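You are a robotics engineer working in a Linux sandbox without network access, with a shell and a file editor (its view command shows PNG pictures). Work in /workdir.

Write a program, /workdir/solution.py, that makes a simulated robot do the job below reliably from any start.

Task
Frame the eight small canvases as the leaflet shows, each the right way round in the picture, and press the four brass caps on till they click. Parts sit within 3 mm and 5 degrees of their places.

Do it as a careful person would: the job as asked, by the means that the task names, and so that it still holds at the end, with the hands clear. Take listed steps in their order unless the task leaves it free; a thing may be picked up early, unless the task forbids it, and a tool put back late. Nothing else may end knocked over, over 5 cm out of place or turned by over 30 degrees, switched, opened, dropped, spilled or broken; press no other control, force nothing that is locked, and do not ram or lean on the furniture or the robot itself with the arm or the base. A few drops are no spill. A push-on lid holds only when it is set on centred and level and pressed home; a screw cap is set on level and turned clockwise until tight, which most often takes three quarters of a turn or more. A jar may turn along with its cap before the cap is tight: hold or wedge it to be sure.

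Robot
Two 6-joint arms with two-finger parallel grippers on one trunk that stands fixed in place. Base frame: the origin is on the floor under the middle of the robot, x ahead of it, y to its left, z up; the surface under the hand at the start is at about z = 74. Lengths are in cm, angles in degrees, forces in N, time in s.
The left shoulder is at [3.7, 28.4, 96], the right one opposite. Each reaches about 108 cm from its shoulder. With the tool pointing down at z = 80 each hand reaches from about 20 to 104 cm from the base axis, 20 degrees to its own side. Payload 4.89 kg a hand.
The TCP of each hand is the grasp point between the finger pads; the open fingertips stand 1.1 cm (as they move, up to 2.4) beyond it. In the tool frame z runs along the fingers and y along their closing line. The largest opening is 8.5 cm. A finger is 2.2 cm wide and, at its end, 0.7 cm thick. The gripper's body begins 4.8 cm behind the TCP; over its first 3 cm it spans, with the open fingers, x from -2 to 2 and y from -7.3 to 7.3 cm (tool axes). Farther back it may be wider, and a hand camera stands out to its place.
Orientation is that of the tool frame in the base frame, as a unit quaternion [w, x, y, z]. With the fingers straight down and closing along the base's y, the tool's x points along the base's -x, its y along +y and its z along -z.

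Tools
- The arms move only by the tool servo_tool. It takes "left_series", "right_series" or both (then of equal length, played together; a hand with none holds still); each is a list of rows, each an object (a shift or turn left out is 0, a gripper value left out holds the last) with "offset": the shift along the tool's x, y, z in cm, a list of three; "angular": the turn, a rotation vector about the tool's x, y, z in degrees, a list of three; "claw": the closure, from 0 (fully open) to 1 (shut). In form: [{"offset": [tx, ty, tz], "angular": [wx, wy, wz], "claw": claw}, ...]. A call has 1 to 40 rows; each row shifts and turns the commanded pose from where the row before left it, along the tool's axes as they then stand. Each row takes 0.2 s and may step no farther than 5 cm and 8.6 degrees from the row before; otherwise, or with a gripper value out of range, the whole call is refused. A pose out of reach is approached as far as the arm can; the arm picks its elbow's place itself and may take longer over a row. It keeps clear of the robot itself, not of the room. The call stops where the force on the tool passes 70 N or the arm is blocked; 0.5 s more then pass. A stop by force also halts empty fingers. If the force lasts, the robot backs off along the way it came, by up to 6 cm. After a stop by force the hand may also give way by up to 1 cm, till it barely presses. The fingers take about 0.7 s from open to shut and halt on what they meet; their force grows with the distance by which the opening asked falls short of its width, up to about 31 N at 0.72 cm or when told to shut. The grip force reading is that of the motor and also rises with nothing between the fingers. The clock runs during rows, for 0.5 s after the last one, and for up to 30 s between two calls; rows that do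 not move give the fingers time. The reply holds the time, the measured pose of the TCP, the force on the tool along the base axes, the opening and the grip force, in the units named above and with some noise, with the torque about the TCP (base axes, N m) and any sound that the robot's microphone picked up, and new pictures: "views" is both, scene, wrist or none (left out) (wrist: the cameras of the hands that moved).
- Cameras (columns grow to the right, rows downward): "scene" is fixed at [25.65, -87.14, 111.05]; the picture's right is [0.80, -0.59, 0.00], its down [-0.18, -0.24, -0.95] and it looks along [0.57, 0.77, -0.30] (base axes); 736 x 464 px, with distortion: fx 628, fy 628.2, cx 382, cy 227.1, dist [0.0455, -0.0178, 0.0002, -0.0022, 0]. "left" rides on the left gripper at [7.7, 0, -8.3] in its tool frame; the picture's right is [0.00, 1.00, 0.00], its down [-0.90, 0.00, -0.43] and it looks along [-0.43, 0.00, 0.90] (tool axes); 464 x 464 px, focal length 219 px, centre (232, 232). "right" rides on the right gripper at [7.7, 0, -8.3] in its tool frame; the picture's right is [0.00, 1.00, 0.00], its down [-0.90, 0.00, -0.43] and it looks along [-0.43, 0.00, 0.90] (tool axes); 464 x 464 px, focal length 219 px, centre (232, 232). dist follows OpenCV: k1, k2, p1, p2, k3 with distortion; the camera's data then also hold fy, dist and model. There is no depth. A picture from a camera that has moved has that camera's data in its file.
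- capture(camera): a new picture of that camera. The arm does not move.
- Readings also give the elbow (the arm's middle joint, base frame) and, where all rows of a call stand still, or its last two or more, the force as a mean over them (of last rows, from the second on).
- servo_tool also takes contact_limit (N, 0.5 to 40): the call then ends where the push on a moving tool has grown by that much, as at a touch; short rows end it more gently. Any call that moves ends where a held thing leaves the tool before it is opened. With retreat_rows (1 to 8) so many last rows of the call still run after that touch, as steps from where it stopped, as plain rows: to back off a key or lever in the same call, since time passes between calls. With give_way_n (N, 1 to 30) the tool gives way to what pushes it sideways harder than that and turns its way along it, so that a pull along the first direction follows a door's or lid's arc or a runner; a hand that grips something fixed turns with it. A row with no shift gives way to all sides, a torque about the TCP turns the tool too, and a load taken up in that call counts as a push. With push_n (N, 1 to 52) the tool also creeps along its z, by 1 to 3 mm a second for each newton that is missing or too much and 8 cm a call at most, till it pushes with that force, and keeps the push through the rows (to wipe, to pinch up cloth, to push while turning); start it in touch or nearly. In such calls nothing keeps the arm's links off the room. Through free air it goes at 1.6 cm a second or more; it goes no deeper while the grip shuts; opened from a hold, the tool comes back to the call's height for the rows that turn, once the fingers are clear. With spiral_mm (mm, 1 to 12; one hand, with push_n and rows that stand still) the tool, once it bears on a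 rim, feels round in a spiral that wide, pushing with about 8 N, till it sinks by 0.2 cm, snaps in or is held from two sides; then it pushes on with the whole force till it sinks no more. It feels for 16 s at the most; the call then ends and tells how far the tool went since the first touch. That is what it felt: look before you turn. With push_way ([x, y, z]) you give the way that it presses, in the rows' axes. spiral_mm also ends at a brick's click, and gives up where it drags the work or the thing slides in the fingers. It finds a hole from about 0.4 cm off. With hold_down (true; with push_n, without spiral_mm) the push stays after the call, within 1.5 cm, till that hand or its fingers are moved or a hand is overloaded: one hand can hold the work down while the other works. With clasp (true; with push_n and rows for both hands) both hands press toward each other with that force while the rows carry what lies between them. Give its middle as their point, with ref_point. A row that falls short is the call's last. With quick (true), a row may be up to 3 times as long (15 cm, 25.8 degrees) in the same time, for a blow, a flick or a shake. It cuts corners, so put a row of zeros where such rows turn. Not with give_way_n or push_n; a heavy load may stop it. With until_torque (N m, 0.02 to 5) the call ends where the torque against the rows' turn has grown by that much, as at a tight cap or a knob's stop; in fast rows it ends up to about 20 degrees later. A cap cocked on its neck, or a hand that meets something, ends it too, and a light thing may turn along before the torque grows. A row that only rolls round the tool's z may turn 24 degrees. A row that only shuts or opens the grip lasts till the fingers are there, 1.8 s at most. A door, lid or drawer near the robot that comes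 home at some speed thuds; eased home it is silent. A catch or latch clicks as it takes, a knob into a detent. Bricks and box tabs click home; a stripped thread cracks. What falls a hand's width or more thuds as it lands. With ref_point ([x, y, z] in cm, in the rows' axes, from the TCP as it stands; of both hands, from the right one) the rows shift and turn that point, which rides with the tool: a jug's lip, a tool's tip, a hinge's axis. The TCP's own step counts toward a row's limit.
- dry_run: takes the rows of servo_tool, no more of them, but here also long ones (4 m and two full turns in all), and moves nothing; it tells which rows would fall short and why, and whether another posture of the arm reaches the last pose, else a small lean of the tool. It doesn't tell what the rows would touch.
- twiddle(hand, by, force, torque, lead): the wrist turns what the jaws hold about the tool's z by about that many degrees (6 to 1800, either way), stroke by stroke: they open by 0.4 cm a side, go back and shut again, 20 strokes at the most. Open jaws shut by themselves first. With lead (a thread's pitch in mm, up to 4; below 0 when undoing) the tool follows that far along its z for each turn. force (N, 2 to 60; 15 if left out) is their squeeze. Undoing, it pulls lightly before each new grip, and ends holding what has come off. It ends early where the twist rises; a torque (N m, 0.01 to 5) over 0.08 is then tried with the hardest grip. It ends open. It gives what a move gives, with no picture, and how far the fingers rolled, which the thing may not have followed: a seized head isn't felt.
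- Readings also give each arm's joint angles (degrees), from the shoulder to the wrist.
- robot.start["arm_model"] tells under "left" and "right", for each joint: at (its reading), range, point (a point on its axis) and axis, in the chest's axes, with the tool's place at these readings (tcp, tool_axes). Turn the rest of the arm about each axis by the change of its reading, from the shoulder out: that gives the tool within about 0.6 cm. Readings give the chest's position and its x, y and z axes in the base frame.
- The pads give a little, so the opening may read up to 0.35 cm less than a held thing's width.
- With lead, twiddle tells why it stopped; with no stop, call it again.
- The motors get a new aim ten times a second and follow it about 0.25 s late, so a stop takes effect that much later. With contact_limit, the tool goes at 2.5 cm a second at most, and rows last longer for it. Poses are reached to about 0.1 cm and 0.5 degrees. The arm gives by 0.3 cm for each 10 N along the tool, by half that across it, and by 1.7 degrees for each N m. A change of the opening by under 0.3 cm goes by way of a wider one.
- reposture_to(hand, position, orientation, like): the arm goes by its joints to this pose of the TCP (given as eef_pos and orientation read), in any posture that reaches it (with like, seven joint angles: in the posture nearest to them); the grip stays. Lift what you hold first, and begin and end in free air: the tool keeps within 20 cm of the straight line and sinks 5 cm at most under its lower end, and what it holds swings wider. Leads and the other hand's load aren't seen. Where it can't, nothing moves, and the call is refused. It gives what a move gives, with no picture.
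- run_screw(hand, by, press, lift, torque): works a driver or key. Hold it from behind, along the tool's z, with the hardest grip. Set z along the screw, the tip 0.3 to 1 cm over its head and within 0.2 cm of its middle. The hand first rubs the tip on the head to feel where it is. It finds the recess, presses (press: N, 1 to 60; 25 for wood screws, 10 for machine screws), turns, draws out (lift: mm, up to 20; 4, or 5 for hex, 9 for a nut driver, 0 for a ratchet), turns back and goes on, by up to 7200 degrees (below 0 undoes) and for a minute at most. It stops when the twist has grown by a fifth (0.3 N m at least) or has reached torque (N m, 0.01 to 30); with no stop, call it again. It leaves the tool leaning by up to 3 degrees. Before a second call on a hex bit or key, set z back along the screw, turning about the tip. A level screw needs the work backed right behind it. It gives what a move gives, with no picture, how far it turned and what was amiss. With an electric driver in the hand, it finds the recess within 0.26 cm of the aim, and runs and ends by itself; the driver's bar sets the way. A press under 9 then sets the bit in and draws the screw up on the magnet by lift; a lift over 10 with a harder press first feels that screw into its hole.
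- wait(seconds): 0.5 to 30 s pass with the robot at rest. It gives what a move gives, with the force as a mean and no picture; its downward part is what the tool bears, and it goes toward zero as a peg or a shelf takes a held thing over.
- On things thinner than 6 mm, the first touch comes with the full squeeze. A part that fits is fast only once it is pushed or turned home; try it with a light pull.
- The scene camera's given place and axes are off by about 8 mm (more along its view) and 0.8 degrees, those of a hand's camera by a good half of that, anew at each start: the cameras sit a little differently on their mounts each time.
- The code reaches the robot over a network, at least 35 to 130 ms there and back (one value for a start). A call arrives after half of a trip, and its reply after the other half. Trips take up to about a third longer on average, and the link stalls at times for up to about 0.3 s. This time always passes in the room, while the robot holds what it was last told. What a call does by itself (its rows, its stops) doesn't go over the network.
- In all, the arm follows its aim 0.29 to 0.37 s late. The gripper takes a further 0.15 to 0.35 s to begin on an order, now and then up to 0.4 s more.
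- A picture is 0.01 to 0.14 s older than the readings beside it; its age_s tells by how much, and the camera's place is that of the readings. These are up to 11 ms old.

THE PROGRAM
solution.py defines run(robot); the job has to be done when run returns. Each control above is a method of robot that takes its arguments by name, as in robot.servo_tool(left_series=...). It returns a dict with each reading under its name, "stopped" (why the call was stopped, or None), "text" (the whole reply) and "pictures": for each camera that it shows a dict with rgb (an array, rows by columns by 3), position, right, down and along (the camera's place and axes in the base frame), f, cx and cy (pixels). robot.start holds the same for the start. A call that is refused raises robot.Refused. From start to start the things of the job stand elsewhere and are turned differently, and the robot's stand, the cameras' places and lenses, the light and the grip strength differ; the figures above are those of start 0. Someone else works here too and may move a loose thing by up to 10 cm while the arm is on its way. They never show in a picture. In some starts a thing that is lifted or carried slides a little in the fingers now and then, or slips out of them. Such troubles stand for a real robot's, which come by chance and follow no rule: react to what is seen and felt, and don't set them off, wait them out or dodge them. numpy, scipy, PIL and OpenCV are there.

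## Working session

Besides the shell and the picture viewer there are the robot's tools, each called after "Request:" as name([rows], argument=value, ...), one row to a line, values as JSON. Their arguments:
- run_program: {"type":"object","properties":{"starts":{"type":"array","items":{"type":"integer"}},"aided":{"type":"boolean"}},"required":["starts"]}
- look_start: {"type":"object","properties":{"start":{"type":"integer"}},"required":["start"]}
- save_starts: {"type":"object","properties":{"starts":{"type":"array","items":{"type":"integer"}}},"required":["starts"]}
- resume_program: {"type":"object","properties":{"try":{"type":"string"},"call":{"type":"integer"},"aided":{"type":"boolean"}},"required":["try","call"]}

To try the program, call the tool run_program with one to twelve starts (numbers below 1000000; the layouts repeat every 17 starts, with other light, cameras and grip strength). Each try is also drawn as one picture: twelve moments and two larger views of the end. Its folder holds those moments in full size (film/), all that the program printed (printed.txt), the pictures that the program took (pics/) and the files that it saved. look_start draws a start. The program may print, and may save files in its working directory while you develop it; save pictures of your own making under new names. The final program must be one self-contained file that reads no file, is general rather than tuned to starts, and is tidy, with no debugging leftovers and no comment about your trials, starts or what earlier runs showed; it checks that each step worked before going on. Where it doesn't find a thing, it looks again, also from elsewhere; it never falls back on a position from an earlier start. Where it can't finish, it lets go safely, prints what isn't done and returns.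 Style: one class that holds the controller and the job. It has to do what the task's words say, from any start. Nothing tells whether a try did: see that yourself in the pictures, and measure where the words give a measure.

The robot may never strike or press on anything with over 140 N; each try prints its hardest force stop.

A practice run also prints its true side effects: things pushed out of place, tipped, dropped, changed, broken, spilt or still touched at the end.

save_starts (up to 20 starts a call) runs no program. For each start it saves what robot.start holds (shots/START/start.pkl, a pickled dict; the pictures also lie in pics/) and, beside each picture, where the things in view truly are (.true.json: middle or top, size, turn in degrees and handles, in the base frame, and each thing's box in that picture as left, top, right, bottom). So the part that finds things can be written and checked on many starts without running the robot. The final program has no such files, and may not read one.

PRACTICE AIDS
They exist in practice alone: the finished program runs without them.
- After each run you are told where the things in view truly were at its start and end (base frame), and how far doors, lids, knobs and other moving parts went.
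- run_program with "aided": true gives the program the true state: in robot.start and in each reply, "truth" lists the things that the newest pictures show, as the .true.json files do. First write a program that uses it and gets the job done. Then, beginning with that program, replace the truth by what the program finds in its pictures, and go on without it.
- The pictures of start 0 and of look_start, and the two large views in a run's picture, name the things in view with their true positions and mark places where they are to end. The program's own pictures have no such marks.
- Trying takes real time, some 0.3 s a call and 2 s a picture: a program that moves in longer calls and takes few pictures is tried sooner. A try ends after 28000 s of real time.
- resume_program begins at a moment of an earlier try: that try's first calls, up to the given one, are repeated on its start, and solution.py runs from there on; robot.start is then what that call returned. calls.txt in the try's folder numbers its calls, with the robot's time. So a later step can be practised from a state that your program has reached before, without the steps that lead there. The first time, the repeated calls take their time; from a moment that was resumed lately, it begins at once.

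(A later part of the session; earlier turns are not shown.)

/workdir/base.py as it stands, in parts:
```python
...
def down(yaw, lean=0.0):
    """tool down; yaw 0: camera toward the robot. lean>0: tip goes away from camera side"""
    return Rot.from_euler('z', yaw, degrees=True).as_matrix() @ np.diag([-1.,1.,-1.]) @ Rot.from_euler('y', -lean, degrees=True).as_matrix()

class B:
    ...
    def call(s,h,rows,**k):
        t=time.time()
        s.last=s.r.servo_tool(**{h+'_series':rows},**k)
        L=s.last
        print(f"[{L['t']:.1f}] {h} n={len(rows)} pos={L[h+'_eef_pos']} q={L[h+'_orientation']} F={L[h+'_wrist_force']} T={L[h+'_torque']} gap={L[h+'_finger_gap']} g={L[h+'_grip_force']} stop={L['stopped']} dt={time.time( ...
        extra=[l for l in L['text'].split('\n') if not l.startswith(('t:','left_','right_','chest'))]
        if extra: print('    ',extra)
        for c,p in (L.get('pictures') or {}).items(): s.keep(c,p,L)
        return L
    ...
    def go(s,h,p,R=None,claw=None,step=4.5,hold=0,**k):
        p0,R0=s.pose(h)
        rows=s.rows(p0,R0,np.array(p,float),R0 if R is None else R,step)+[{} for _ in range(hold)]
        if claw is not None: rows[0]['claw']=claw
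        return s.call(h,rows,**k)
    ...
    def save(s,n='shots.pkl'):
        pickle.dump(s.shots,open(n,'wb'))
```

```bash
cd /workdir; ls runs/002_start0 runs/002_start0/pics | head -70; cut -c1-330 runs/002_start0/printed.txt | head -90; grep -o "'text': .\{0,700\}" runs/002_start0/printed.txt | head -3
```

```text
runs/002_start0:
calls.txt
film
film.png
pics
printed.txt
shots.pkl
solution.py

runs/002_start0/pics:
000_left.json
000_left.png
000_right.json
000_right.png
000_scene.json
000_scene.png
001_right.json
001_right.png
002_left.json
002_left.png
003_left.json
003_left.png
005_left.json
005_left.png
006_left.json
006_left.png
008_left.json
008_left.png
010_left.json
010_left.png
011_left.json
011_left.png
013_left.json
013_left.png
014_left.json
014_left.png
015_left.json
015_left.png
017_right.json
017_right.png
018_right.json
018_right.png
019_right.json
019_right.png
021_right.json
021_right.png
023_right.json
023_right.png
024_right.json
024_right.png
/workdir/runs/002_start0 [{'name': 'backing board', 'centre': [81.3, -1.7, 76.2], 'size': [30.9, 23.1, 4.4], 'yaw': -88.0, 'tilt': 0, 'foot_top_z': [74.0, 78.4]}, {'name': 'blue mini canvas', 'centre': [76.7, 50.5, 74.8], 'size': [5.1, 7.6, 1.6], 'yaw': -102.0, 'tilt': 0, 'foot_top_z': [74.0, 75.6]}, {'name': 'yellow mini canvas
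['Refused', 'start']
[1.8] right n=5 pos=[70.16, -35.2, 100.05] q=[0.0, 0.0, 1.0, 0.0] F=[-0.5, 0.7, 0.4] T=[0.01, 0.01, -0.02] gap=8.52 g=0.1 stop=None dt=3.8
     ["right joints allow a turn about the tool's z of: [180.0, -170.0]"]
[4.5] left n=10 pos=[80.03, -1.63, 92.01] q=[0.0, 0.0, 1.0, 0.0] F=[-0.1, 0.1, 0.4] T=[0.02, -0.01, 0.03] gap=8.53 g=0.1 stop=None dt=4.4
     ["left joints allow a turn about the tool's z of: [190.0, -150.0]"]
t: 4.5
left_eef_pos: [80.03, -1.63, 92.01]
left_orientation: [0.0, 0.0, 1.0, 0.0]
left_wrist_force: [-0.1, 0.1, 0.4]
left_mean force: [0.37, -0.79, 0.38]
left_torque: [0.02, -0.01, 0.03]
left_finger_gap: 8.53
left_grip_force: 0.1
left_joint angles: [21.5, 57.3, 0.0, 36.7, 94.0, 90.0, 21.5]
left_elbow: [38.87, 28.02, 119.11]
right_eef_pos: [70.15, -35.2, 100.06]
right_orientation: [0.0, 0.0, 1.0, 0.0]
right_wrist_force: [-0.2, -0.2, 0.4]
right_mean force: [-0.39, 0.3, -0.17]
right_torque: [-0.01, -0.03, 0.01]
right_finger_gap: 8.52
right_grip_force: 0.1
right_joint angles: [-5.9, 21.5, 0.0, 85.2, 106.7, 90.0, -5.9]
right_elbow: [21.51, -43.06, 135.46]
left joints allow a turn about the tool's z of: [190.0, -150.0]
chest position: [0.01, 0.0, 96.0]
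chest axes: [[1.0, -0.0001, 0.0], [0.0001, 1.0, 0.0], [0.0, 0.0, 1.0]]
dict_keys(['stopped', 'text', 't', 'left_eef_pos', 'left_orientation', 'left_wrist_force', 'left_mean force', 'left_torque', 'left_finger_gap', 'left_grip_force', 'left_joint angles', 'left_elbow', 'right_eef_pos', 'right_orientation', 'right_wrist_force', 'right_mean force', 'right_torque', 'right_finger_gap', 'right_grip_force
[6.3] left n=5 pos=[79.86, -0.24, 81.96] q=[0.0, 0.0, 1.0, 0.0] F=[-0.8, 0.3, -0.3] T=[0.01, 0.01, -0.02] gap=8.53 g=0.0 stop=None dt=3.5
     ["left joints allow a turn about the tool's z of: [190.0, -150.0]"]
[8.1] left n=5 pos=[72.93, 9.76, 81.03] q=[0.0, 0.0, 1.0, 0.0] F=[0.3, -0.4, 0.2] T=[0.01, -0.01, 0.03] gap=8.53 g=0.1 stop=None dt=4.2
     ["left joints allow a turn about the tool's z of: [190.0, -160.0]"]
[11.7] left n=14 pos=[76.12, 5.02, 88.02] q=[0.001, -0.707, 0.707, 0.002] F=[0.3, 0.1, 0.2] T=[-0.01, -0.03, -0.02] gap=8.53 g=0.1 stop=None dt=5.3
     ["left joints allow a turn about the tool's z of: [280.0, -60.0]"]
[17.5] left n=25 pos=[76.06, 5.08, 87.98] q=[0.001, 0.706, 0.708, -0.002] F=[-0.3, 0.0, 0.0] T=[-0.02, -0.01, 0.03] gap=8.53 g=0.1 stop=None dt=7.8
     ["left joints allow a turn about the tool's z of: [100.0, -240.0]"]
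[21.0] left n=14 pos=[80.23, 27.92, 89.97] q=[0.175, 0.001, 0.984, -0.002] F=[0.6, -0.8, 1.0] T=[0.02, -0.04, -0.02] gap=8.53 g=0.0 stop=None dt=3.3
     ["left joints allow a turn about the tool's z of: [170.0, -170.0]"]
[23.0] left n=6 pos=[81.98, 18.98, 79.03] q=[0.0, 0.002, 1.0, 0.002] F=[0.3, -0.3, -0.4] T=[-0.01, -0.02, -0.01] gap=8.53 g=0.1 stop=None dt=2.1
     ["left joints allow a turn about the tool's z of: [180.0, -160.0]"]
[25.2] left n=7 pos=[87.85, 35.2, 92.12] q=[0.302, -0.002, 0.953, -0.001] F=[-0.6, -0.7, -0.4] T=[-0.01, 0.03, -0.02] gap=8.53 g=0.0 stop=None dt=2.7
     ["left joints allow a turn about the tool's z of: [170.0, -180.0]"]
[27.8] left n=9 pos=[88.15, 4.79, 94.64] q=[0.301, -0.002, 0.954, -0.001] F=[-0.7, 0.2, -0.3] T=[0.0, -0.05, 0.0] gap=8.53 g=0.1 stop=None dt=2.9
     ["left joints allow a turn about the tool's z of: [190.0, -160.0]"]
[30.5] left n=10 pos=[69.87, 35.28, 100.51] q=[0.0, 0.003, 1.0, 0.002] F=[0.4, -0.1, 0.4] T=[0.01, -0.01, 0.01] gap=8.53 g=0.0 stop=None dt=2.7
     ["left joints allow a turn about the tool's z of: [170.0, -180.0]"]
[32.7] right n=7 pos=[83.81, -27.72, 89.92] q=[0.0, 0.0, 1.0, 0.0] F=[-0.2, 0.3, 0.3] T=[-0.01, -0.01, 0.02] gap=8.52 g=0.0 stop=None dt=2.3
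     ["right joints allow a turn about the tool's z of: [170.0, -170.0]"]
[34.7] right n=6 pos=[70.02, -28.11, 80.05] q=[0.0, 0.0, 1.0, 0.0] F=[0.0, 0.6, -1.0] T=[-0.01, -0.01, 0.01] gap=8.52 g=0.0 stop=None dt=2.0
     ["right joints allow a turn about the tool's z of: [170.0, -170.0]"]
[36.8] right n=7 pos=[87.98, -40.08, 79.93] q=[0.0, 0.0, 1.0, 0.0] F=[0.0, -0.4, -0.3] T=[-0.01, 0.02, 0.03] gap=8.52 g=0.1 stop=None dt=2.4
     ["right joints allow a turn about the tool's z of: [180.0, -160.0]"]
taken dict_keys(['stopped', 'text', 'taken', 'truth', 'pictures'])
{'stopped': None, 'text': 'right hand would fall short: row 12, 13, 14, 15, 16, 17, 18, 19, 20, 21, 22, 23 (row 12: joint 3 at its end (1 is at the shoulder); short by 0.6 cm and 0.0 degrees; no clear posture reaches the last pose from here)', 'right hand would fall short': 'row 12, 13, 14, 15, 16, 17, 18, 19, 20, 21, 22, 23 (ro
[38.5] right n=4 pos=[87.98, -40.05, 85.04] q=[0.003, 0.0, 1.0, 0.0] F=[0.5, -0.4, 0.2] T=[0.01, 0.0, -0.02] gap=0.01 g=25.0 stop=None dt=2.0
     ["right joints allow a turn about the tool's z of: [180.0, -160.0]"]
[39.9] right n=3 pos=[88.04, -39.98, 84.96] q=[-0.003, 0.0, 1.0, 0.0] F=[0.5, -0.2, -0.4] T=[0.0, 0.01, 0.02] gap=4.31 g=0.1 stop=None dt=1.6
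     ["right joints allow a turn about the tool's z of: [180.0, -160.0]"]
'text': 'right hand would fall short: row 12, 13, 14, 15, 16, 17, 18, 19, 20, 21, 22, 23 (row 12: joint 3 at its end (1 is at the shoulder); short by 0.6 cm and 0.0 degrees; no clear posture reaches the last pose from here)', 'right hand would fall short': 'row 12, 13, 14, 15, 16, 17, 18, 19, 20, 21, 22, 23 (row 12: joint 3 at its end (1 is at the shoulder); short by 0.6 cm and 0.0 degrees; no clear posture reaches the last pose from here)', 'truth': [{'name': 'backing board', 'centre': [81.3, -1.7, 76.2], 'size': [30.9, 23.1, 4.4], 'yaw': -88.0, 'tilt': 0, 'foot_top_z': [74.0, 78.4]}, {'name': 'blue mini canvas', 'centre': [76.7, 50.5, 74.8], 'size': [5.1, 7.6, 1.6], 'yaw': -102.0, 'tilt': 0, 'foot
```

```bash
cd /workdir; cat > sheet.py <<'EOF'
import sys,cv2,numpy as np
def sheet(ims,cols,out,scale=1,labels=None):
    ims=[cv2.resize(i,None,fx=scale,fy=scale,interpolation=cv2.INTER_CUBIC if scale>1 else cv2.INTER_AREA) if scale!=1 else i.copy() for i in ims]
    h=max(i.shape[0] for i in ims); w=max(i.shape[1] for i in ims)
    rows=(len(ims)+cols-1)//cols
    o=np.zeros((rows*h,cols*w,3),np.uint8)
    for k,i in enumerate(ims):
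        if i.ndim==2: i=np.dstack([i]*3)
        i=np.ascontiguousarray(i)
        if labels: cv2.putText(i,str(labels[k]),(3,14),0,0.5,(0,255,255),1)
        o[k//cols*h:k//cols*h+i.shape[0],k%cols*w:k%cols*w+i.shape[1]]=i
    cv2.imwrite(out,o)
if __name__=='__main__':
    f=sys.argv[4:]
    sheet([cv2.imread(x) for x in f],int(sys.argv[2]),sys.argv[1],float(sys.argv[3]),[x.split('/')[-1][:-4] for x in f])
EOF
P=runs/002_start0/pics; python3 sheet.py v/a.png 3 1.2 $P/002_left.png $P/003_left.png $P/005_left.png $P/006_left.png $P/010_left.png $P/011_left.png;  python3 sheet.py v/b.png 3 1.2 $P/013_left.png $P/014_left.png $P/017_right.png $P/018_right.png $P/019_right.png $P/023_right.png; cat runs/002_start0/calls.txt | head -5 | cut -c1-200
```

```text
1 1.8 s servo_tool
2 4.5 s servo_tool
3 6.3 s servo_tool
4 8.1 s servo_tool
5 11.7 s servo_tool
```

View /workdir/v/a.png

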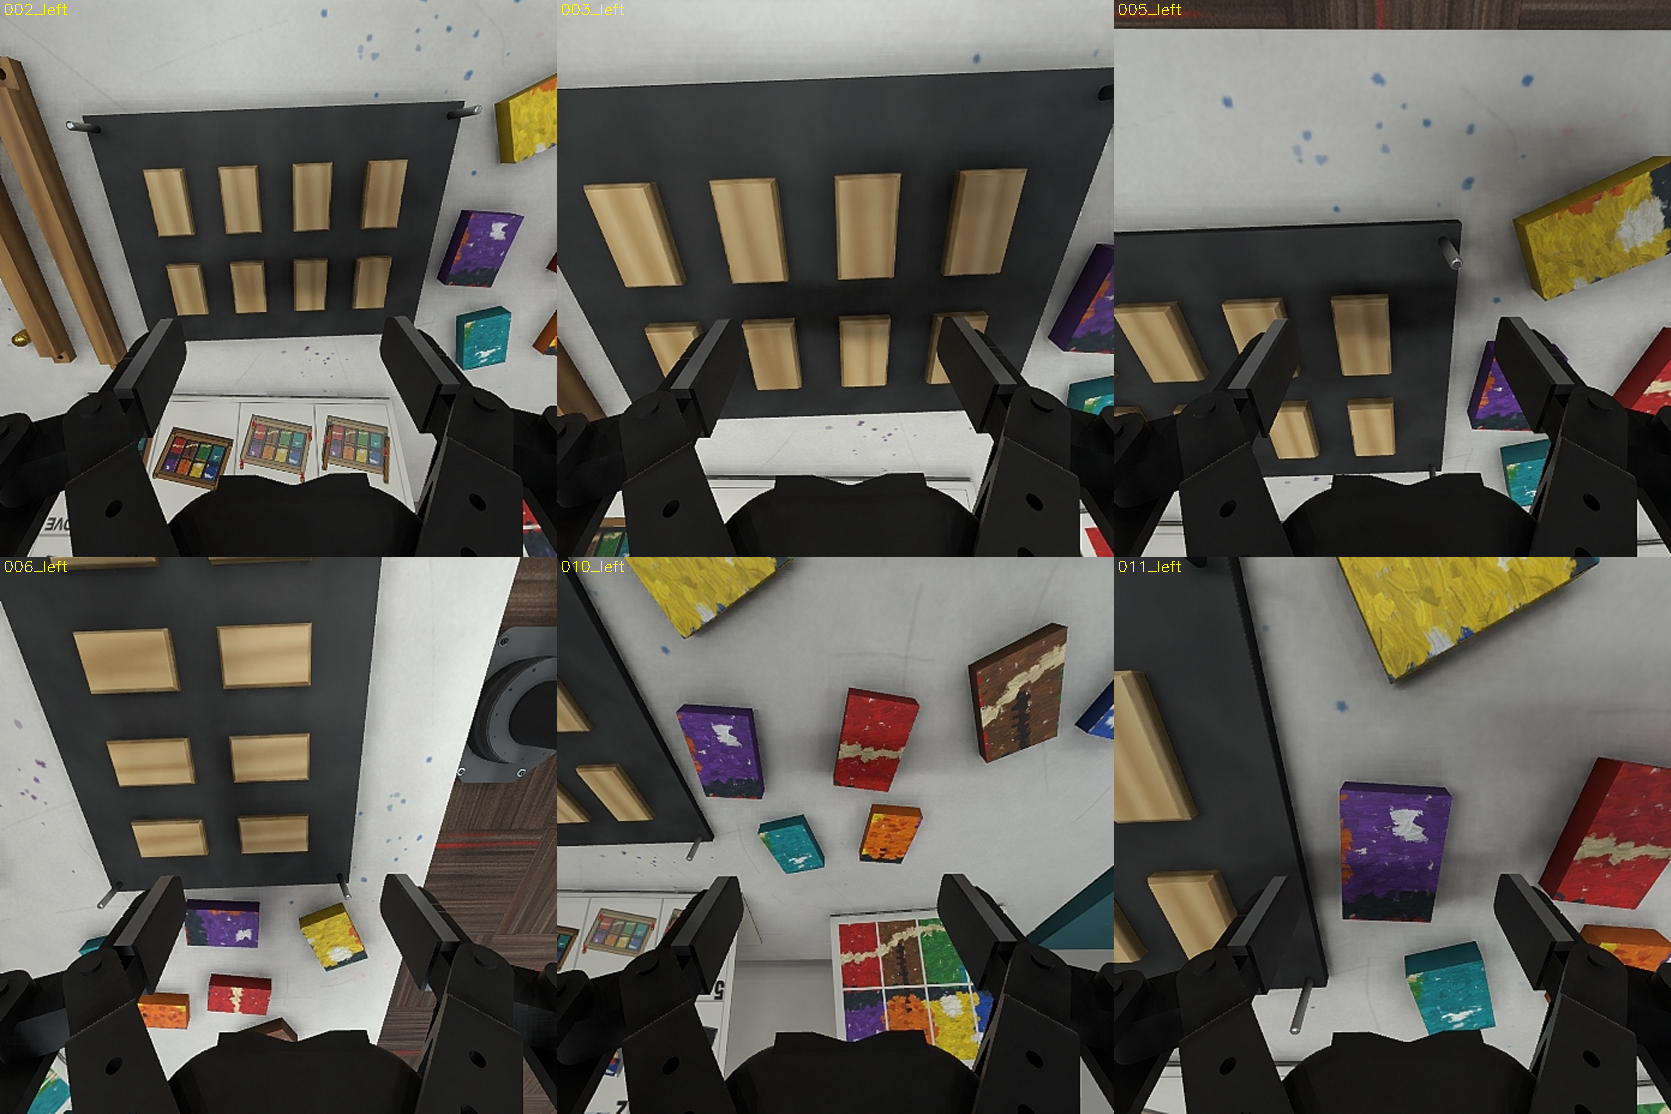

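View /workdir/v/b.png

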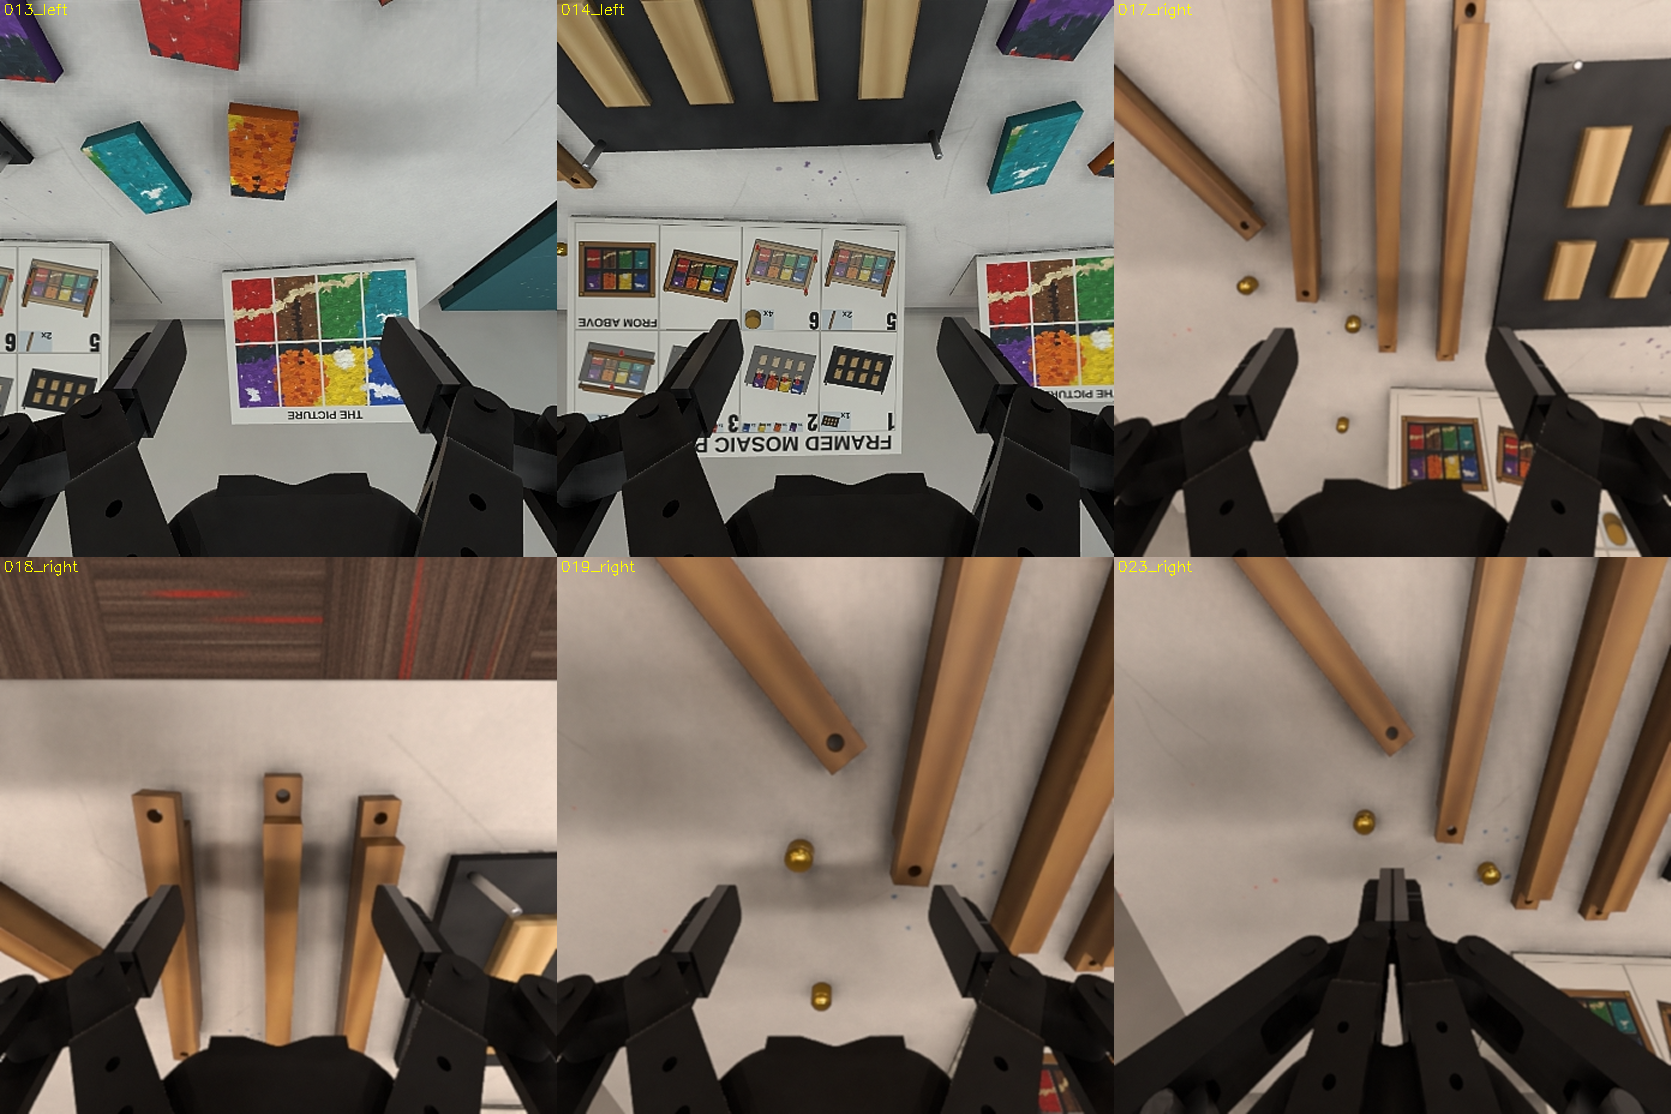

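```bash
cd /workdir; P=runs/002_start0/pics; python3 -c "
import cv2,numpy as np,pickle
from sheet import sheet
r=lambda n:cv2.imread('$P/'+n+'.png')
a=r('005_left')[170:330,160:320]; b=r('003_left')[120:280,240:400]; c=r('018_right')[160:320,180:340]; d=r('019_right')[130:290,150:310]
e=r('018_right')[200:360,304:464]; f=r('011_left')[300:460,100:260]
sheet([a,b,c,d,e,f],3,'v/a.png',3.3)
S=pickle.load(open('runs/002_start0/shots.pkl','rb'))
np.set_printoptions(precision=3,suppress=True)
for s in S:
    R=s['R']; C=np.array([s['right'],s['down'],s['along']]).T
    print(s['cam'],R.T@(s['position']-s['tcp']),(R.T@C).T.ravel(),s['age_s'])
"
```

```text
right [ 7.62 -0.04 -8.21] [-0.001  1.    -0.001 -0.902 -0.001 -0.431 -0.431  0.     0.902] 0.118
left [ 7.73  0.04 -8.29] [-0.001  1.    -0.001 -0.902 -0.001 -0.431 -0.431  0.     0.902] 0.117
left [ 7.69  0.06 -8.31] [-0.001  1.     0.    -0.902 -0.001 -0.432 -0.432 -0.001  0.902] 0.09
left [ 7.69  0.05 -8.31] [-0.001  1.    -0.    -0.902 -0.001 -0.432 -0.432 -0.     0.902] 0.096
left [ 7.645  0.002 -8.303] [-0.001  1.     0.001 -0.903 -0.001 -0.431 -0.431 -0.001  0.903] 0.104
left [ 7.725 -0.01  -8.313] [-0.002  1.    -0.001 -0.903 -0.002 -0.43  -0.43  -0.     0.903] 0.094
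left [ 7.69   0.025 -8.3  ] [-0.002  1.    -0.    -0.902 -0.002 -0.432 -0.432 -0.001  0.902] 0.116
left [ 7.69   0.033 -8.33 ] [-0.     1.     0.001 -0.902 -0.    -0.431 -0.431 -0.001  0.902] 0.111
left [ 7.697  0.028 -8.347] [-0.002  1.     0.    -0.903 -0.001 -0.429 -0.429 -0.001  0.903] 0.106
left [ 7.7    0.038 -8.302] [-0.002  1.    -0.    -0.902 -0.002 -0.431 -0.431 -0.001  0.902] 0.108
left [ 7.68   0.067 -8.3  ] [-0.     1.     0.    -0.902 -0.    -0.431 -0.431 -0.     0.902] 0.1
right [ 7.63 -0.09 -8.19] [-0.001  1.    -0.001 -0.902 -0.001 -0.431 -0.431  0.     0.902] 0.101
right [ 7.62 -0.1  -8.19] [-0.001  1.    -0.    -0.902 -0.001 -0.431 -0.431 -0.     0.902] 0.096
right [ 7.62 -0.07 -8.22] [-0.001  1.    -0.001 -0.903 -0.001 -0.43  -0.43   0.     0.903] 0.09
right [ 7.63 -0.06 -8.23] [-0.001  1.    -0.    -0.902 -0.001 -0.431 -0.431  0.     0.902] 0.103
right [ 7.601 -0.1   -8.206] [-0.001  1.     0.    -0.903 -0.001 -0.43  -0.43  -0.001  0.903] 0.103
right [ 7.639 -0.09  -8.174] [-0.001  1.    -0.001 -0.903 -0.001 -0.431 -0.431  0.     0.903] 0.111
```

View /workdir/v/a.png

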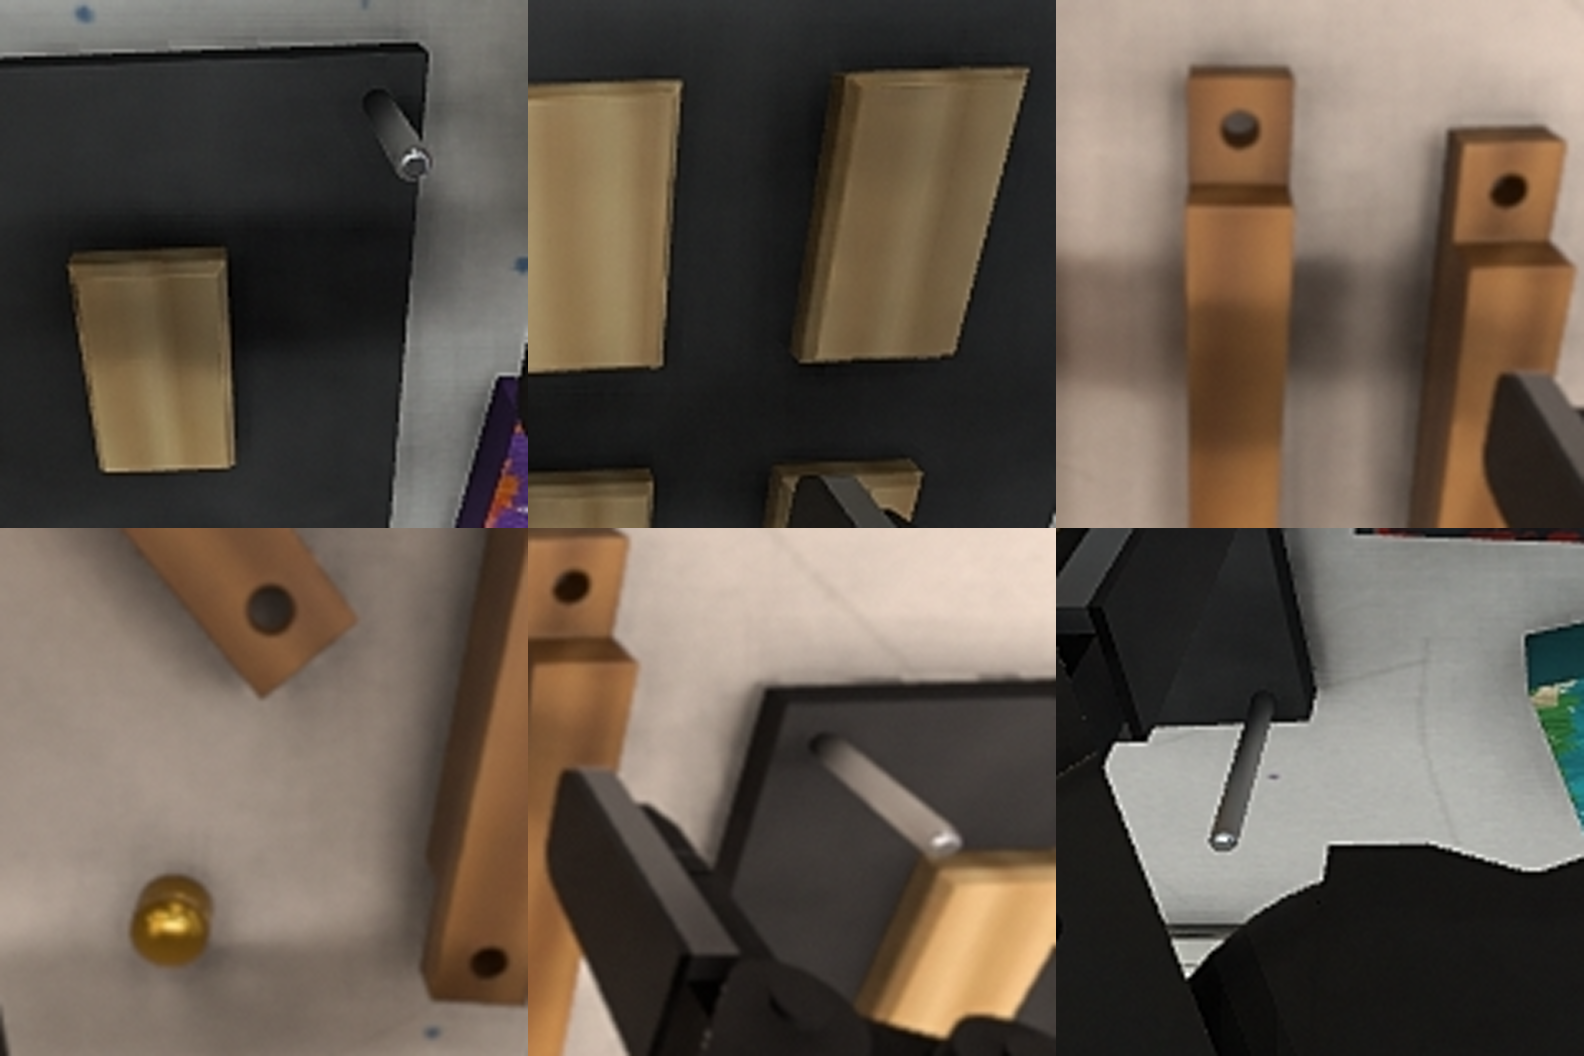

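```bash
cd /workdir; cat > meas.py <<'EOF'
import numpy as np, cv2, pickle
from scipy.spatial.transform import Rotation as Rot
from scipy.optimize import least_squares
from scipy.ndimage import map_coordinates
np.set_printoptions(precision=3,suppress=True,linewidth=160)
def Rz(a): return Rot.from_euler('z',a,degrees=True).as_matrix()
def cam(s,c,mode='cam'):
    C=np.array([s['right'],s['down'],s['along']]).T; p=np.array(s['position'])
    u,_,vt=np.linalg.svd(C); C=u@vt
    if mode=='tcp':
        N=np.array([[0,1,0],[-.9023,0,-.4311],[-.4311,0,.9023]]).T
        p=s['tcp']+C@N.T@np.array([7.7,0,-8.3])
    return p+C@c[:3], C@Rot.from_rotvec(np.radians(c[3:6])).as_matrix(), s['f']*(1+(c[6]/100 if len(c)>6 else 0))
def proj(K,P):
    q=(P-K[0])@K[1]; return q[...,:2]/q[...,2:]*K[2]+231.5
def hull_samples(K,V,step=6):
    uv=proj(K,V)
    if (((V-K[0])@K[1])[:,2]<1).any(): return []
    idx=cv2.convexHull(uv.astype(np.float32),returnPoints=False).ravel()
    out=[]; c=uv[idx].mean(0)
    for i,j in zip(idx,np.roll(idx,-1)):
        d=uv[j]-uv[i]; L=np.linalg.norm(d)
        if L<10: continue
        n=np.array([d[1],-d[0]])/L
        if n@(uv[i]-c)<0:n=-n
        for t in np.linspace(3/L,1-3/L,min(60,max(2,int(L/step)))): out.append((i,j,t,n))
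    return out
GM=np.zeros((464,464),np.uint8)
cv2.fillPoly(GM,[np.array([[0,330],[70,315],[125,255],[165,258],[165,300],[135,375],[140,420],[175,385],[320,385],[355,420],[350,370],[310,300],[310,255],[350,255],[400,315],[464,330],[464,464],[0,464]])],1)
def search(img,uv,n,rad,sign):
    t=np.arange(-rad-1,rad+1.01,.25)
    pts=uv[:,None]+n[:,None]*t[None,:,None]; tan=np.c_[-n[:,1],n[:,0]]
    pr=sum(map_coordinates(img,[(pts+k*tan[:,None])[...,1],(pts+k*tan[:,None])[...,0]],order=1,mode='nearest') for k in(-1,0,1))/3
    g=(pr[:,8:]-pr[:,:-8])*sign; tt=t[4:-4]
    k=g.argmax(1); gm=g.max(1)
    w=np.clip(g-0.6*gm[:,None],0,None)*(abs(tt[None]-tt[k][:,None])<=2)
    return (w*tt).sum(1)/(w.sum(1)+1e-9),gm
def box(w,l,z0,z1): return np.array([[a*w/2,b*l/2,z] for z in(z0,z1) for a,b in((1,1),(-1,1),(-1,-1),(1,-1))])
EOF
cat > m1.py <<'EOF'
from meas import *
import sys
S=[s for s in pickle.load(open('runs/002_start0/shots.pkl','rb'))]
S=[S[i] for i in (0,1,2,3,4,5,6,7,9,10,11,12)]
names='x y yaw z tb px py w l h c bleedL bleedR W L'.split()
x0=np.r_[81.3,-1.7,-88,74,.8,6.1,8.6,3.2,5.7,.8,.15,0,0,30.9,23.1,np.zeros(14)]
def solids(x):
    X,Y,yaw,z,tb,px,py,w,l,h,c,_,_,W,L=x[:15]
    o=[box(W,L,0,tb)]
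    for i in range(4):
        for j in range(2):
            o.append(np.r_[box(w,l,tb,tb+h-c),box(w-2*c,l-2*c,tb+h,tb+h)[:4]]+[(i-1.5)*px,(j-.5)*py,0])
    return [v@Rz(yaw).T+[X,Y,z] for v in o]
for mode in('cam','tcp'):
  x=x0.copy()
  KK=lambda s,x:cam(s,x[15:22] if s['cam']=='left' else x[22:29],mode)
  for rad in (12,8,5,3,2,2):
    obs=[]
    for si,s in enumerate(S):
        K=KK(s,x); im=s['rgb'][...,0].astype(float)
        for k,V in enumerate(solids(x)):
            sm=hull_samples(K,V)
            if not sm: continue
            I=np.array([a[0] for a in sm]);J=np.array([a[1] for a in sm]);T=np.array([a[2] for a in sm])[:,None];N=np.array([a[3] for a in sm])
            uv=proj(K,V[I]*(1-T)+V[J]*T)
            ok=(uv>5).all(1)&(uv<458).all(1); 
            ok[ok]&=GM[uv[ok,1].astype(int),uv[ok,0].astype(int)]==0
            if not ok.any(): continue
            I,J,T,N,uv=I[ok],J[ok],T[ok],N[ok],uv[ok]
            d,g=search(im,uv,N,rad,1 if k==0 else -1); ok=g>15
            obs.append((si,k,I[ok],J[ok],T[ok],N[ok],(uv+N*d[:,None])[ok]))
    def res(x,split=False):
        so=solids(x); Ks=[KK(s,x) for s in S]; r=[]
        for si,k,I,J,T,N,m in obs:
            V=so[k]; b=x[11] if S[si]['cam']=='left' else x[12]
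            r.append(((proj(Ks[si],V[I]*(1-T)+V[J]*T)-m)*N).sum(1)+(b if k else -b))
        if split: return r
        return np.r_[np.concatenate(r),x[15:]*.3,(x[3]-74)*1,(x[10]-.15)*3]
    x=least_squares(res,x,loss='cauchy',f_scale=max(.4,rad/6)).x
  print(mode,dict(zip(names,x[:15].round(3).tolist())),x[15:22],x[22:])
  r=res(x,True)
  print([ (S[si]['cam'][0],round(float(np.median(np.abs(np.concatenate([a for a,o in zip(r,obs) if o[0]==si])))),2)) for si in range(len(S)) if any(o[0]==si for o in obs)])
EOF
time python3 m1.py
```

```text
cam {'x': 81.246, 'y': -1.641, 'yaw': -88.212, 'z': 74.163, 'tb': 1.483, 'px': 6.383, 'py': 8.851, 'w': 2.977, 'l': 5.612, 'h': 0.685, 'c': 0.147, 'bleedL': 0.468, 'bleedR': 0.257, 'W': 30.695, 'L': 22.735} [-0.362  0.461  0.329 -0.515  0.752  0.523  0.234] [ 0.114  0.004 -0.181  0.296  0.06   0.034 -0.349]
[('r', 0.29), ('l', 0.42), ('l', 0.43), ('l', 0.27), ('l', 0.29), ('l', 0.38), ('l', 0.36), ('l', 0.31), ('l', 0.21), ('l', 0.42), ('r', 0.21), ('r', 0.21)]
tcp {'x': 81.262, 'y': -1.685, 'yaw': -88.137, 'z': 74.029, 'tb': 1.586, 'px': 6.404, 'py': 8.884, 'w': 2.986, 'l': 5.61, 'h': 0.597, 'c': 0.135, 'bleedL': 0.615, 'bleedR': 0.348, 'W': 30.665, 'L': 22.761} [-0.406  0.459  0.438 -0.445  0.825  0.479 -0.095] [-0.106 -0.027  0.004  0.268  0.287  0.078  0.069]
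[('r', 0.31), ('l', 0.43), ('l', 0.39), ('l', 0.35), ('l', 0.26), ('l', 0.45), ('l', 0.44), ('l', 0.29), ('l', 0.15), ('l', 0.34), ('r', 0.21), ('r', 0.25)]
real	1m14.467s
user	1m27.955s
sys	0m0.514s
```

```bash
cd /workdir; cat >> m1.py <<'EOF'
from sheet import sheet
ims=[]
for si in (1,3,4,7,10,11):
    s=S[si]; K=KK(s,x); im=cv2.resize(s['rgb'][...,::-1],None,fx=3,fy=3,interpolation=cv2.INTER_CUBIC)
    for V in solids(x):
        uv=(proj(K,V)+.5)*3-.5
        cv2.polylines(im,[(cv2.convexHull(uv.astype(np.float32))*16).astype(int)],True,(0,255,0),1,cv2.LINE_AA,4)
    for a in(1,-1):
        for b in (1,-1):
            P=np.array([[a*14.45,b*10.55,x[4]],[a*14.45,b*10.55,4.4]])@Rz(x[2]).T+[x[0],x[1],x[3]]
            uv=(proj(K,P)+.5)*3-.5
            cv2.polylines(im,[(uv*16).astype(int)],False,(0,0,255),1,cv2.LINE_AA,4)
    ims.append(im)
pickle.dump(x,open('x.pkl','wb'))
sheet([ims[0][200:900,100:1300],ims[1][450:1150,100:1300]],1,'v/a.png')
EOF
sed -i "s/for mode in('cam','tcp'):/for mode in('cam',):/; s/74,.8,6.1,8.6,3.2,5.7,.8,.15,0,0,30.9,23.1,np.zeros(14)/74,.8,6.4,8.9,3.0,5.6,.7,.15,0,0,30.9,23.1,[-.36,.46,.33,-.5,.75,.5,0],np.zeros(7)/; s/for rad in (12,8,5,3,2,2)/for rad in (8,4,3,2)/" m1.py; OMP_NUM_THREADS=1 python3 m1.py
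```

```text
cam {'x': 81.306, 'y': -1.612, 'yaw': -88.233, 'z': 74.264, 'tb': 0.916, 'px': 6.403, 'py': 8.917, 'w': 3.235, 'l': 5.738, 'h': 1.11, 'c': 0.368, 'bleedL': -0.095, 'bleedR': -1.327, 'W': 30.781, 'L': 22.974} [-0.338  0.419  0.472 -0.382  0.702  0.493  0.063] [ 0.372  0.015  0.148  0.586 -0.889 -0.189 -2.66 ]
[('r', 0.2), ('l', 0.19), ('l', 0.2), ('l', 0.18), ('l', 0.2), ('l', 0.2), ('l', 0.17), ('l', 0.19), ('l', 0.2), ('l', 0.23), ('r', 0.17), ('r', 0.09)]
```

View /workdir/v/a.png

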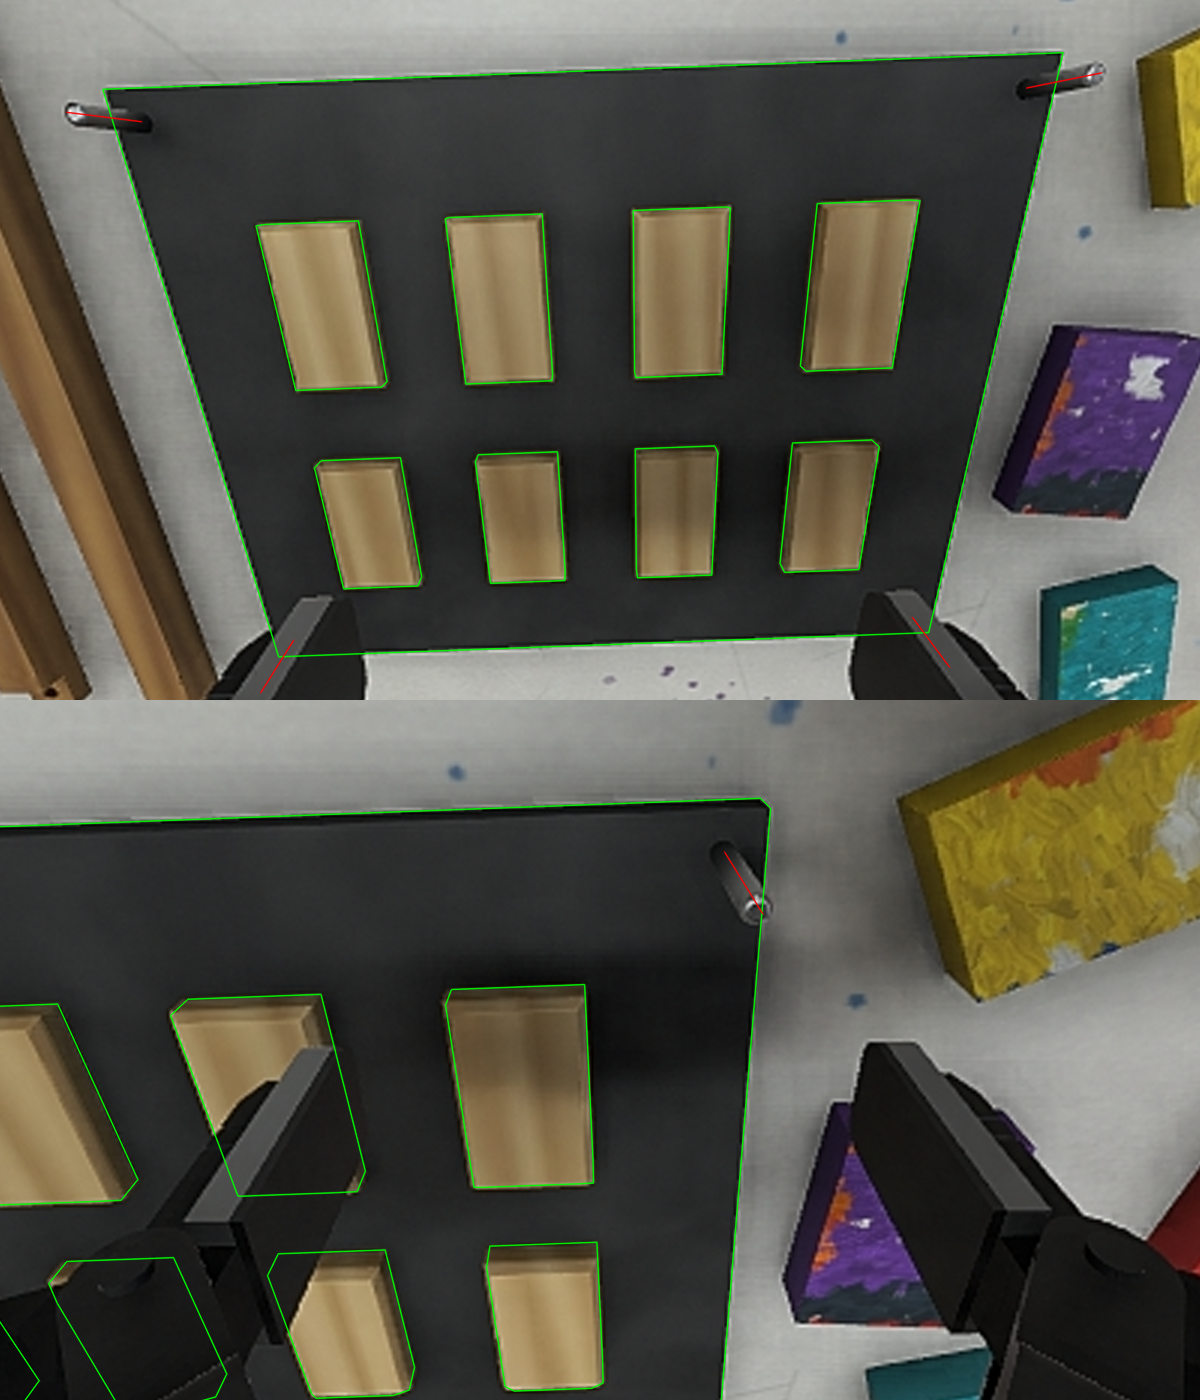

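```bash
cd /workdir; cat >> base.py <<'EOF'
def tip(g): return 1.1+np.sqrt(5.75**2-(g/2-.55)**2)-4.4
def claw(g): return float(np.clip(1-g/8.55,0,1))
def tr(L,name):
    return [(t['centre'],t['yaw'],t['tilt']) for t in L.get('truth',[]) if t['name'].startswith(name)]
EOF
sed -i "s/if not l.startswith(('t:','left_','right_','chest'))/if not l.startswith(('t:','left_','right_','chest','left joints','right joints'))/" base.py
sed -i "s/ F={L\[h+'_wrist_force'\]}/ F={L.get(h+'_mean force',L[h+'_wrist_force'])}/" base.py
cat > solution.py <<'EOF'
import sys; sys.path.insert(0,'/workdir')
from base import *
def run(robot):
    b=B(robot); h='left'
    b.go(h,[66,8,82],down(0),hold=2)
    b.call(h,[{}]*3); b.call(h,[{}]*3)
    for i in range(3): b.go(h,[66,8,82],down(0),hold=2)
    print('steps')
    for d in (.05,.05,.05,.2,.2,-.2,-.2,-.05,-.05,1,-1,4,-4): 
        print(d); b.call(h,[{'offset':[0,d,0]},{},{}])
    for d in (.2,.2,-.2,-.2,2,-2): 
        print('turn',d); b.call(h,[{'angular':[0,0,d]},{},{}])
    print('touch')
    for c in (0,.12,.4,.77,1):
        b.go(h,[65,8,78],down(0),claw=c,hold=3)
        b.go(h,[65,8,74.5],down(0),step=.2,contact_limit=3)
        print(b.last['text'][-300:] if c==0 else '')
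        b.call(h,[{}]*3)
    b.go(h,[66,10,84],down(0),claw=claw(6.5))
    print('canvas')
    R=down(-4); P=np.array([82.1,18.7,0])
    b.go(h,P+[0,0,82],R,hold=2); b.go(h,P+[0,0,82],R,hold=2)
    z=74.5+tip(5.1)
    b.go(h,P+[0,0,z],R,hold=2,views='wrist')
    b.call(h,[{'claw':1}]); b.call(h,[{}]*3,views='wrist'); print(tr(b.last,'purple'))
    b.go(h,P+[0,0,84],R,hold=2,views='wrist'); print(tr(b.last,'purple'))
    Rb=Rot.from_euler('z',-88.2,degrees=True).as_matrix()
    S=np.array([81.3,-1.65,0])+Rb@[-9.6,-4.45,0]
    R=down(1.8)
    b.go(h,S+[0,0,z+3],R,hold=2); b.go(h,S+[0,0,z+3],R,hold=2,views='wrist')
    b.go(h,S+[0,0,z],R,step=.2,contact_limit=5); b.call(h,[{}]*3,views='wrist'); print(tr(b.last,'purple'))
    b.call(h,[{'offset':[0,0,.1]}]*10,contact_limit=20); b.call(h,[{}]*3,views='wrist'); print(tr(b.last,'purple'))
    b.call(h,[{'offset':[0,0,-.1]}]*10+[{}]*3,views='wrist');print(tr(b.last,'purple'),tr(b.last,'back'))
    b.save()
EOF
```

```text
(no output)
```

Request:
run_program(starts=[0], aided=true)

```text
start 0: the program ran to its end; ended at 91 s after 54 calls; force stops 0; side effects: none; picture: runs/003_start0/film.png
truly, at the start (base frame, cm): backing board middle [81.3, -1.7, 76.2], turned -88.0 degrees; blue mini canvas middle [76.7, 50.5, 74.8], turned -102.0 degrees; yellow mini canvas middle [70.0, 21.1, 74.8], turned -154.0 degrees; orange mini canvas middle [92.0, 33.7, 74.8], turned 83.0 degrees; purple mini canvas middle [82.1, 18.7, 74.8], turned 86.0 degrees; teal mini canvas middle [93.6, 23.0, 74.8], turned -74.0 degrees; green mini canvas middle [66.3, 50.7, 74.8], turned -116.0 degrees; brown mini canvas middle [77.9, 41.0, 74.8], turned -63.0 degrees; red mini canvas middle [81.2, 30.7, 74.8],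 turned -99.0 degrees; long frame rail middle [82.0, -22.1, 75.2], turned 2.0 degrees; long frame rail middle [80.8, -28.0, 75.2], turned -1.0 degrees; short frame rail middle [77.5, -35.0, 75.2], turned -5.0 degrees; short frame rail middle [73.4, -46.7, 75.2], turned -141.0 degrees; corner cap middle [92.7, -31.9, 74.8], turned -74.0 degrees; corner cap middle [88.1, -42.2, 74.8], turned -53.0 degrees; corner cap middle [109.0, -34.3, 74.8], turned 73.0 degrees
truly, at the end (base frame, cm): backing board middle [81.3, -1.7, 76.2], turned -88.0 degrees; blue mini canvas middle [76.7, 50.5, 74.8], turned -102.0 degrees; yellow mini canvas middle [70.0, 21.1, 74.8], turned -154.0 degrees; orange mini canvas middle [92.0, 33.7, 74.8], turned 83.0 degrees; purple mini canvas middle [83.2, 21.0, 74.8], turned 86.0 degrees; teal mini canvas middle [93.6, 23.0, 74.8], turned -74.0 degrees; green mini canvas middle [66.3, 50.7, 74.8], turned -116.0 degrees; brown mini canvas middle [77.9, 41.0, 74.8], turned -63.0 degrees; red mini canvas middle [81.2, 30.7, 74.8], turned -99.0 degrees; long frame rail middle [82.0, -22.1, 75.2], turned 2.0 degrees; long frame rail middle [80.8, -28.0, 75.2], turned -1.0 degrees; short frame rail middle [77.5, -35.0, 75.2], turned -5.0 degrees; short frame rail middle [73.4, -46.7, 75.2], turned -141.0 degrees; corner cap middle [92.7, -31.9, 74.8], turned -74.0 degrees; corner cap middle [88.1, -42.2, 74.8], turned -53.0 degrees; corner cap middle [109.0, -34.3, 74.8], turned 73.0 degrees
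82.53, 18.89, 77.93] q=[0.004, 0.036, 0.999, 0.0] F=[-0.1, 4.88, 20.8] T=[0.14, -0.02, 0.01] gap=0.01 g=20.7 stop=None dt=3.3
[75.5] left n=3 pos=[82.53, 18.91, 77.92] q=[0.004, 0.036, 0.999, 0.001] F=[0.45, 4.22, 23.87] T=[0.17, 0.03, 0.01] gap=0.01 g=21.2 stop=None dt=3.8
[([83.4, 21.2, 75.0], 86.0, 5)]
[76.7] left n=4 pos=[81.99, 18.66, 79.65] q=[-0.001, 0.037, 0.999, -0.002] F=[0.0, 0.8, 0.0] T=[-0.02, 0.06, 0.03] gap=0.01 g=24.6 stop=stopped in row 3 (left hand): the held thing left the tool; the commanded pose is now the measured one dt=3.1
     ['stopped in row 3 (left hand): the held thing left the tool; the commanded pose is now the measured one']
[([83.2, 21.0, 74.8], 86.0, 0)]
[78.5] left n=5 pos=[76.53, 7.77, 79.79] q=[0.001, -0.015, 1.0, 0.001] F=[-0.41, -0.54, -0.11] T=[-0.02, -0.01, 0.03] gap=0.01 g=24.8 stop=None dt=2.7
[79.8] left n=3 pos=[76.54, 7.79, 79.47] q=[0.001, -0.015, 1.0, 0.001] F=[-0.2, -0.29, 0.08] T=[-0.03, 0.01, -0.01] gap=0.01 g=25.2 stop=None dt=3.0
[82.2] left n=15 pos=[76.56, 7.77, 78.39] q=[0.001, -0.015, 1.0, 0.0] F=[0.3, -0.6, 0.4] T=[0.02, 0.03, 0.0] gap=0.01 g=21.7 stop=stopped in row 9 (left hand): the force on the tool changed by as much as was asked; the commanded pose now lies on the row's line, as far along as the tool got dt=3.3
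     ["stopped in row 9 (left hand): the force on the tool changed by as much as was asked; the commanded pose now lies on the row's line, as far along as the tool got"]
[83.5] left n=3 pos=[76.56, 7.77, 78.39] q=[0.0, -0.016, 1.0, -0.001] F=[0.01, 0.17, -0.05] T=[0.0, -0.01, 0.01] gap=0.01 g=24.8 stop=None dt=4.2
[([83.2, 21.0, 74.8], 86.0, 0)]
[86.3] left n=10 pos=[76.57, 7.77, 78.39] q=[0.0, -0.016, 1.0, 0.0] F=[0.2, 0.9, 0.8] T=[-0.03, 0.01, 0.0] gap=0.01 g=21.1 stop=stopped in row 10 (left hand): the force on the tool changed by as much as was asked; the commanded pose now lies on the row's line, as far along as the tool got dt=4.9
     ["stopped in row 10 (left hand): the force on the tool changed by as much as was asked; the commanded pose now lies on the row's line, as far along as the tool got"]
[87.7] left n=3 pos=[76.56, 7.77, 78.39] q=[0.0, -0.016, 1.0, -0.001] F=[0.05, 0.17, 0.29] T=[0.03, 0.05, 0.0] gap=0.01 g=25.0 stop=None dt=4.0
[([83.2, 21.0, 74.8], 86.0, 0)]
[91.1] left n=13 pos=[76.57, 7.79, 79.42] q=[0.0, -0.016, 1.0, -0.001] F=[0.12, -0.11, 0.21] T=[0.03, -0.01, 0.01] gap=0.01 g=25.5 stop=None dt=6.1
[([83.2, 21.0, 74.8], 86.0, 0)] [([81.3, -1.7, 76.2], -88.0, 0)]
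```

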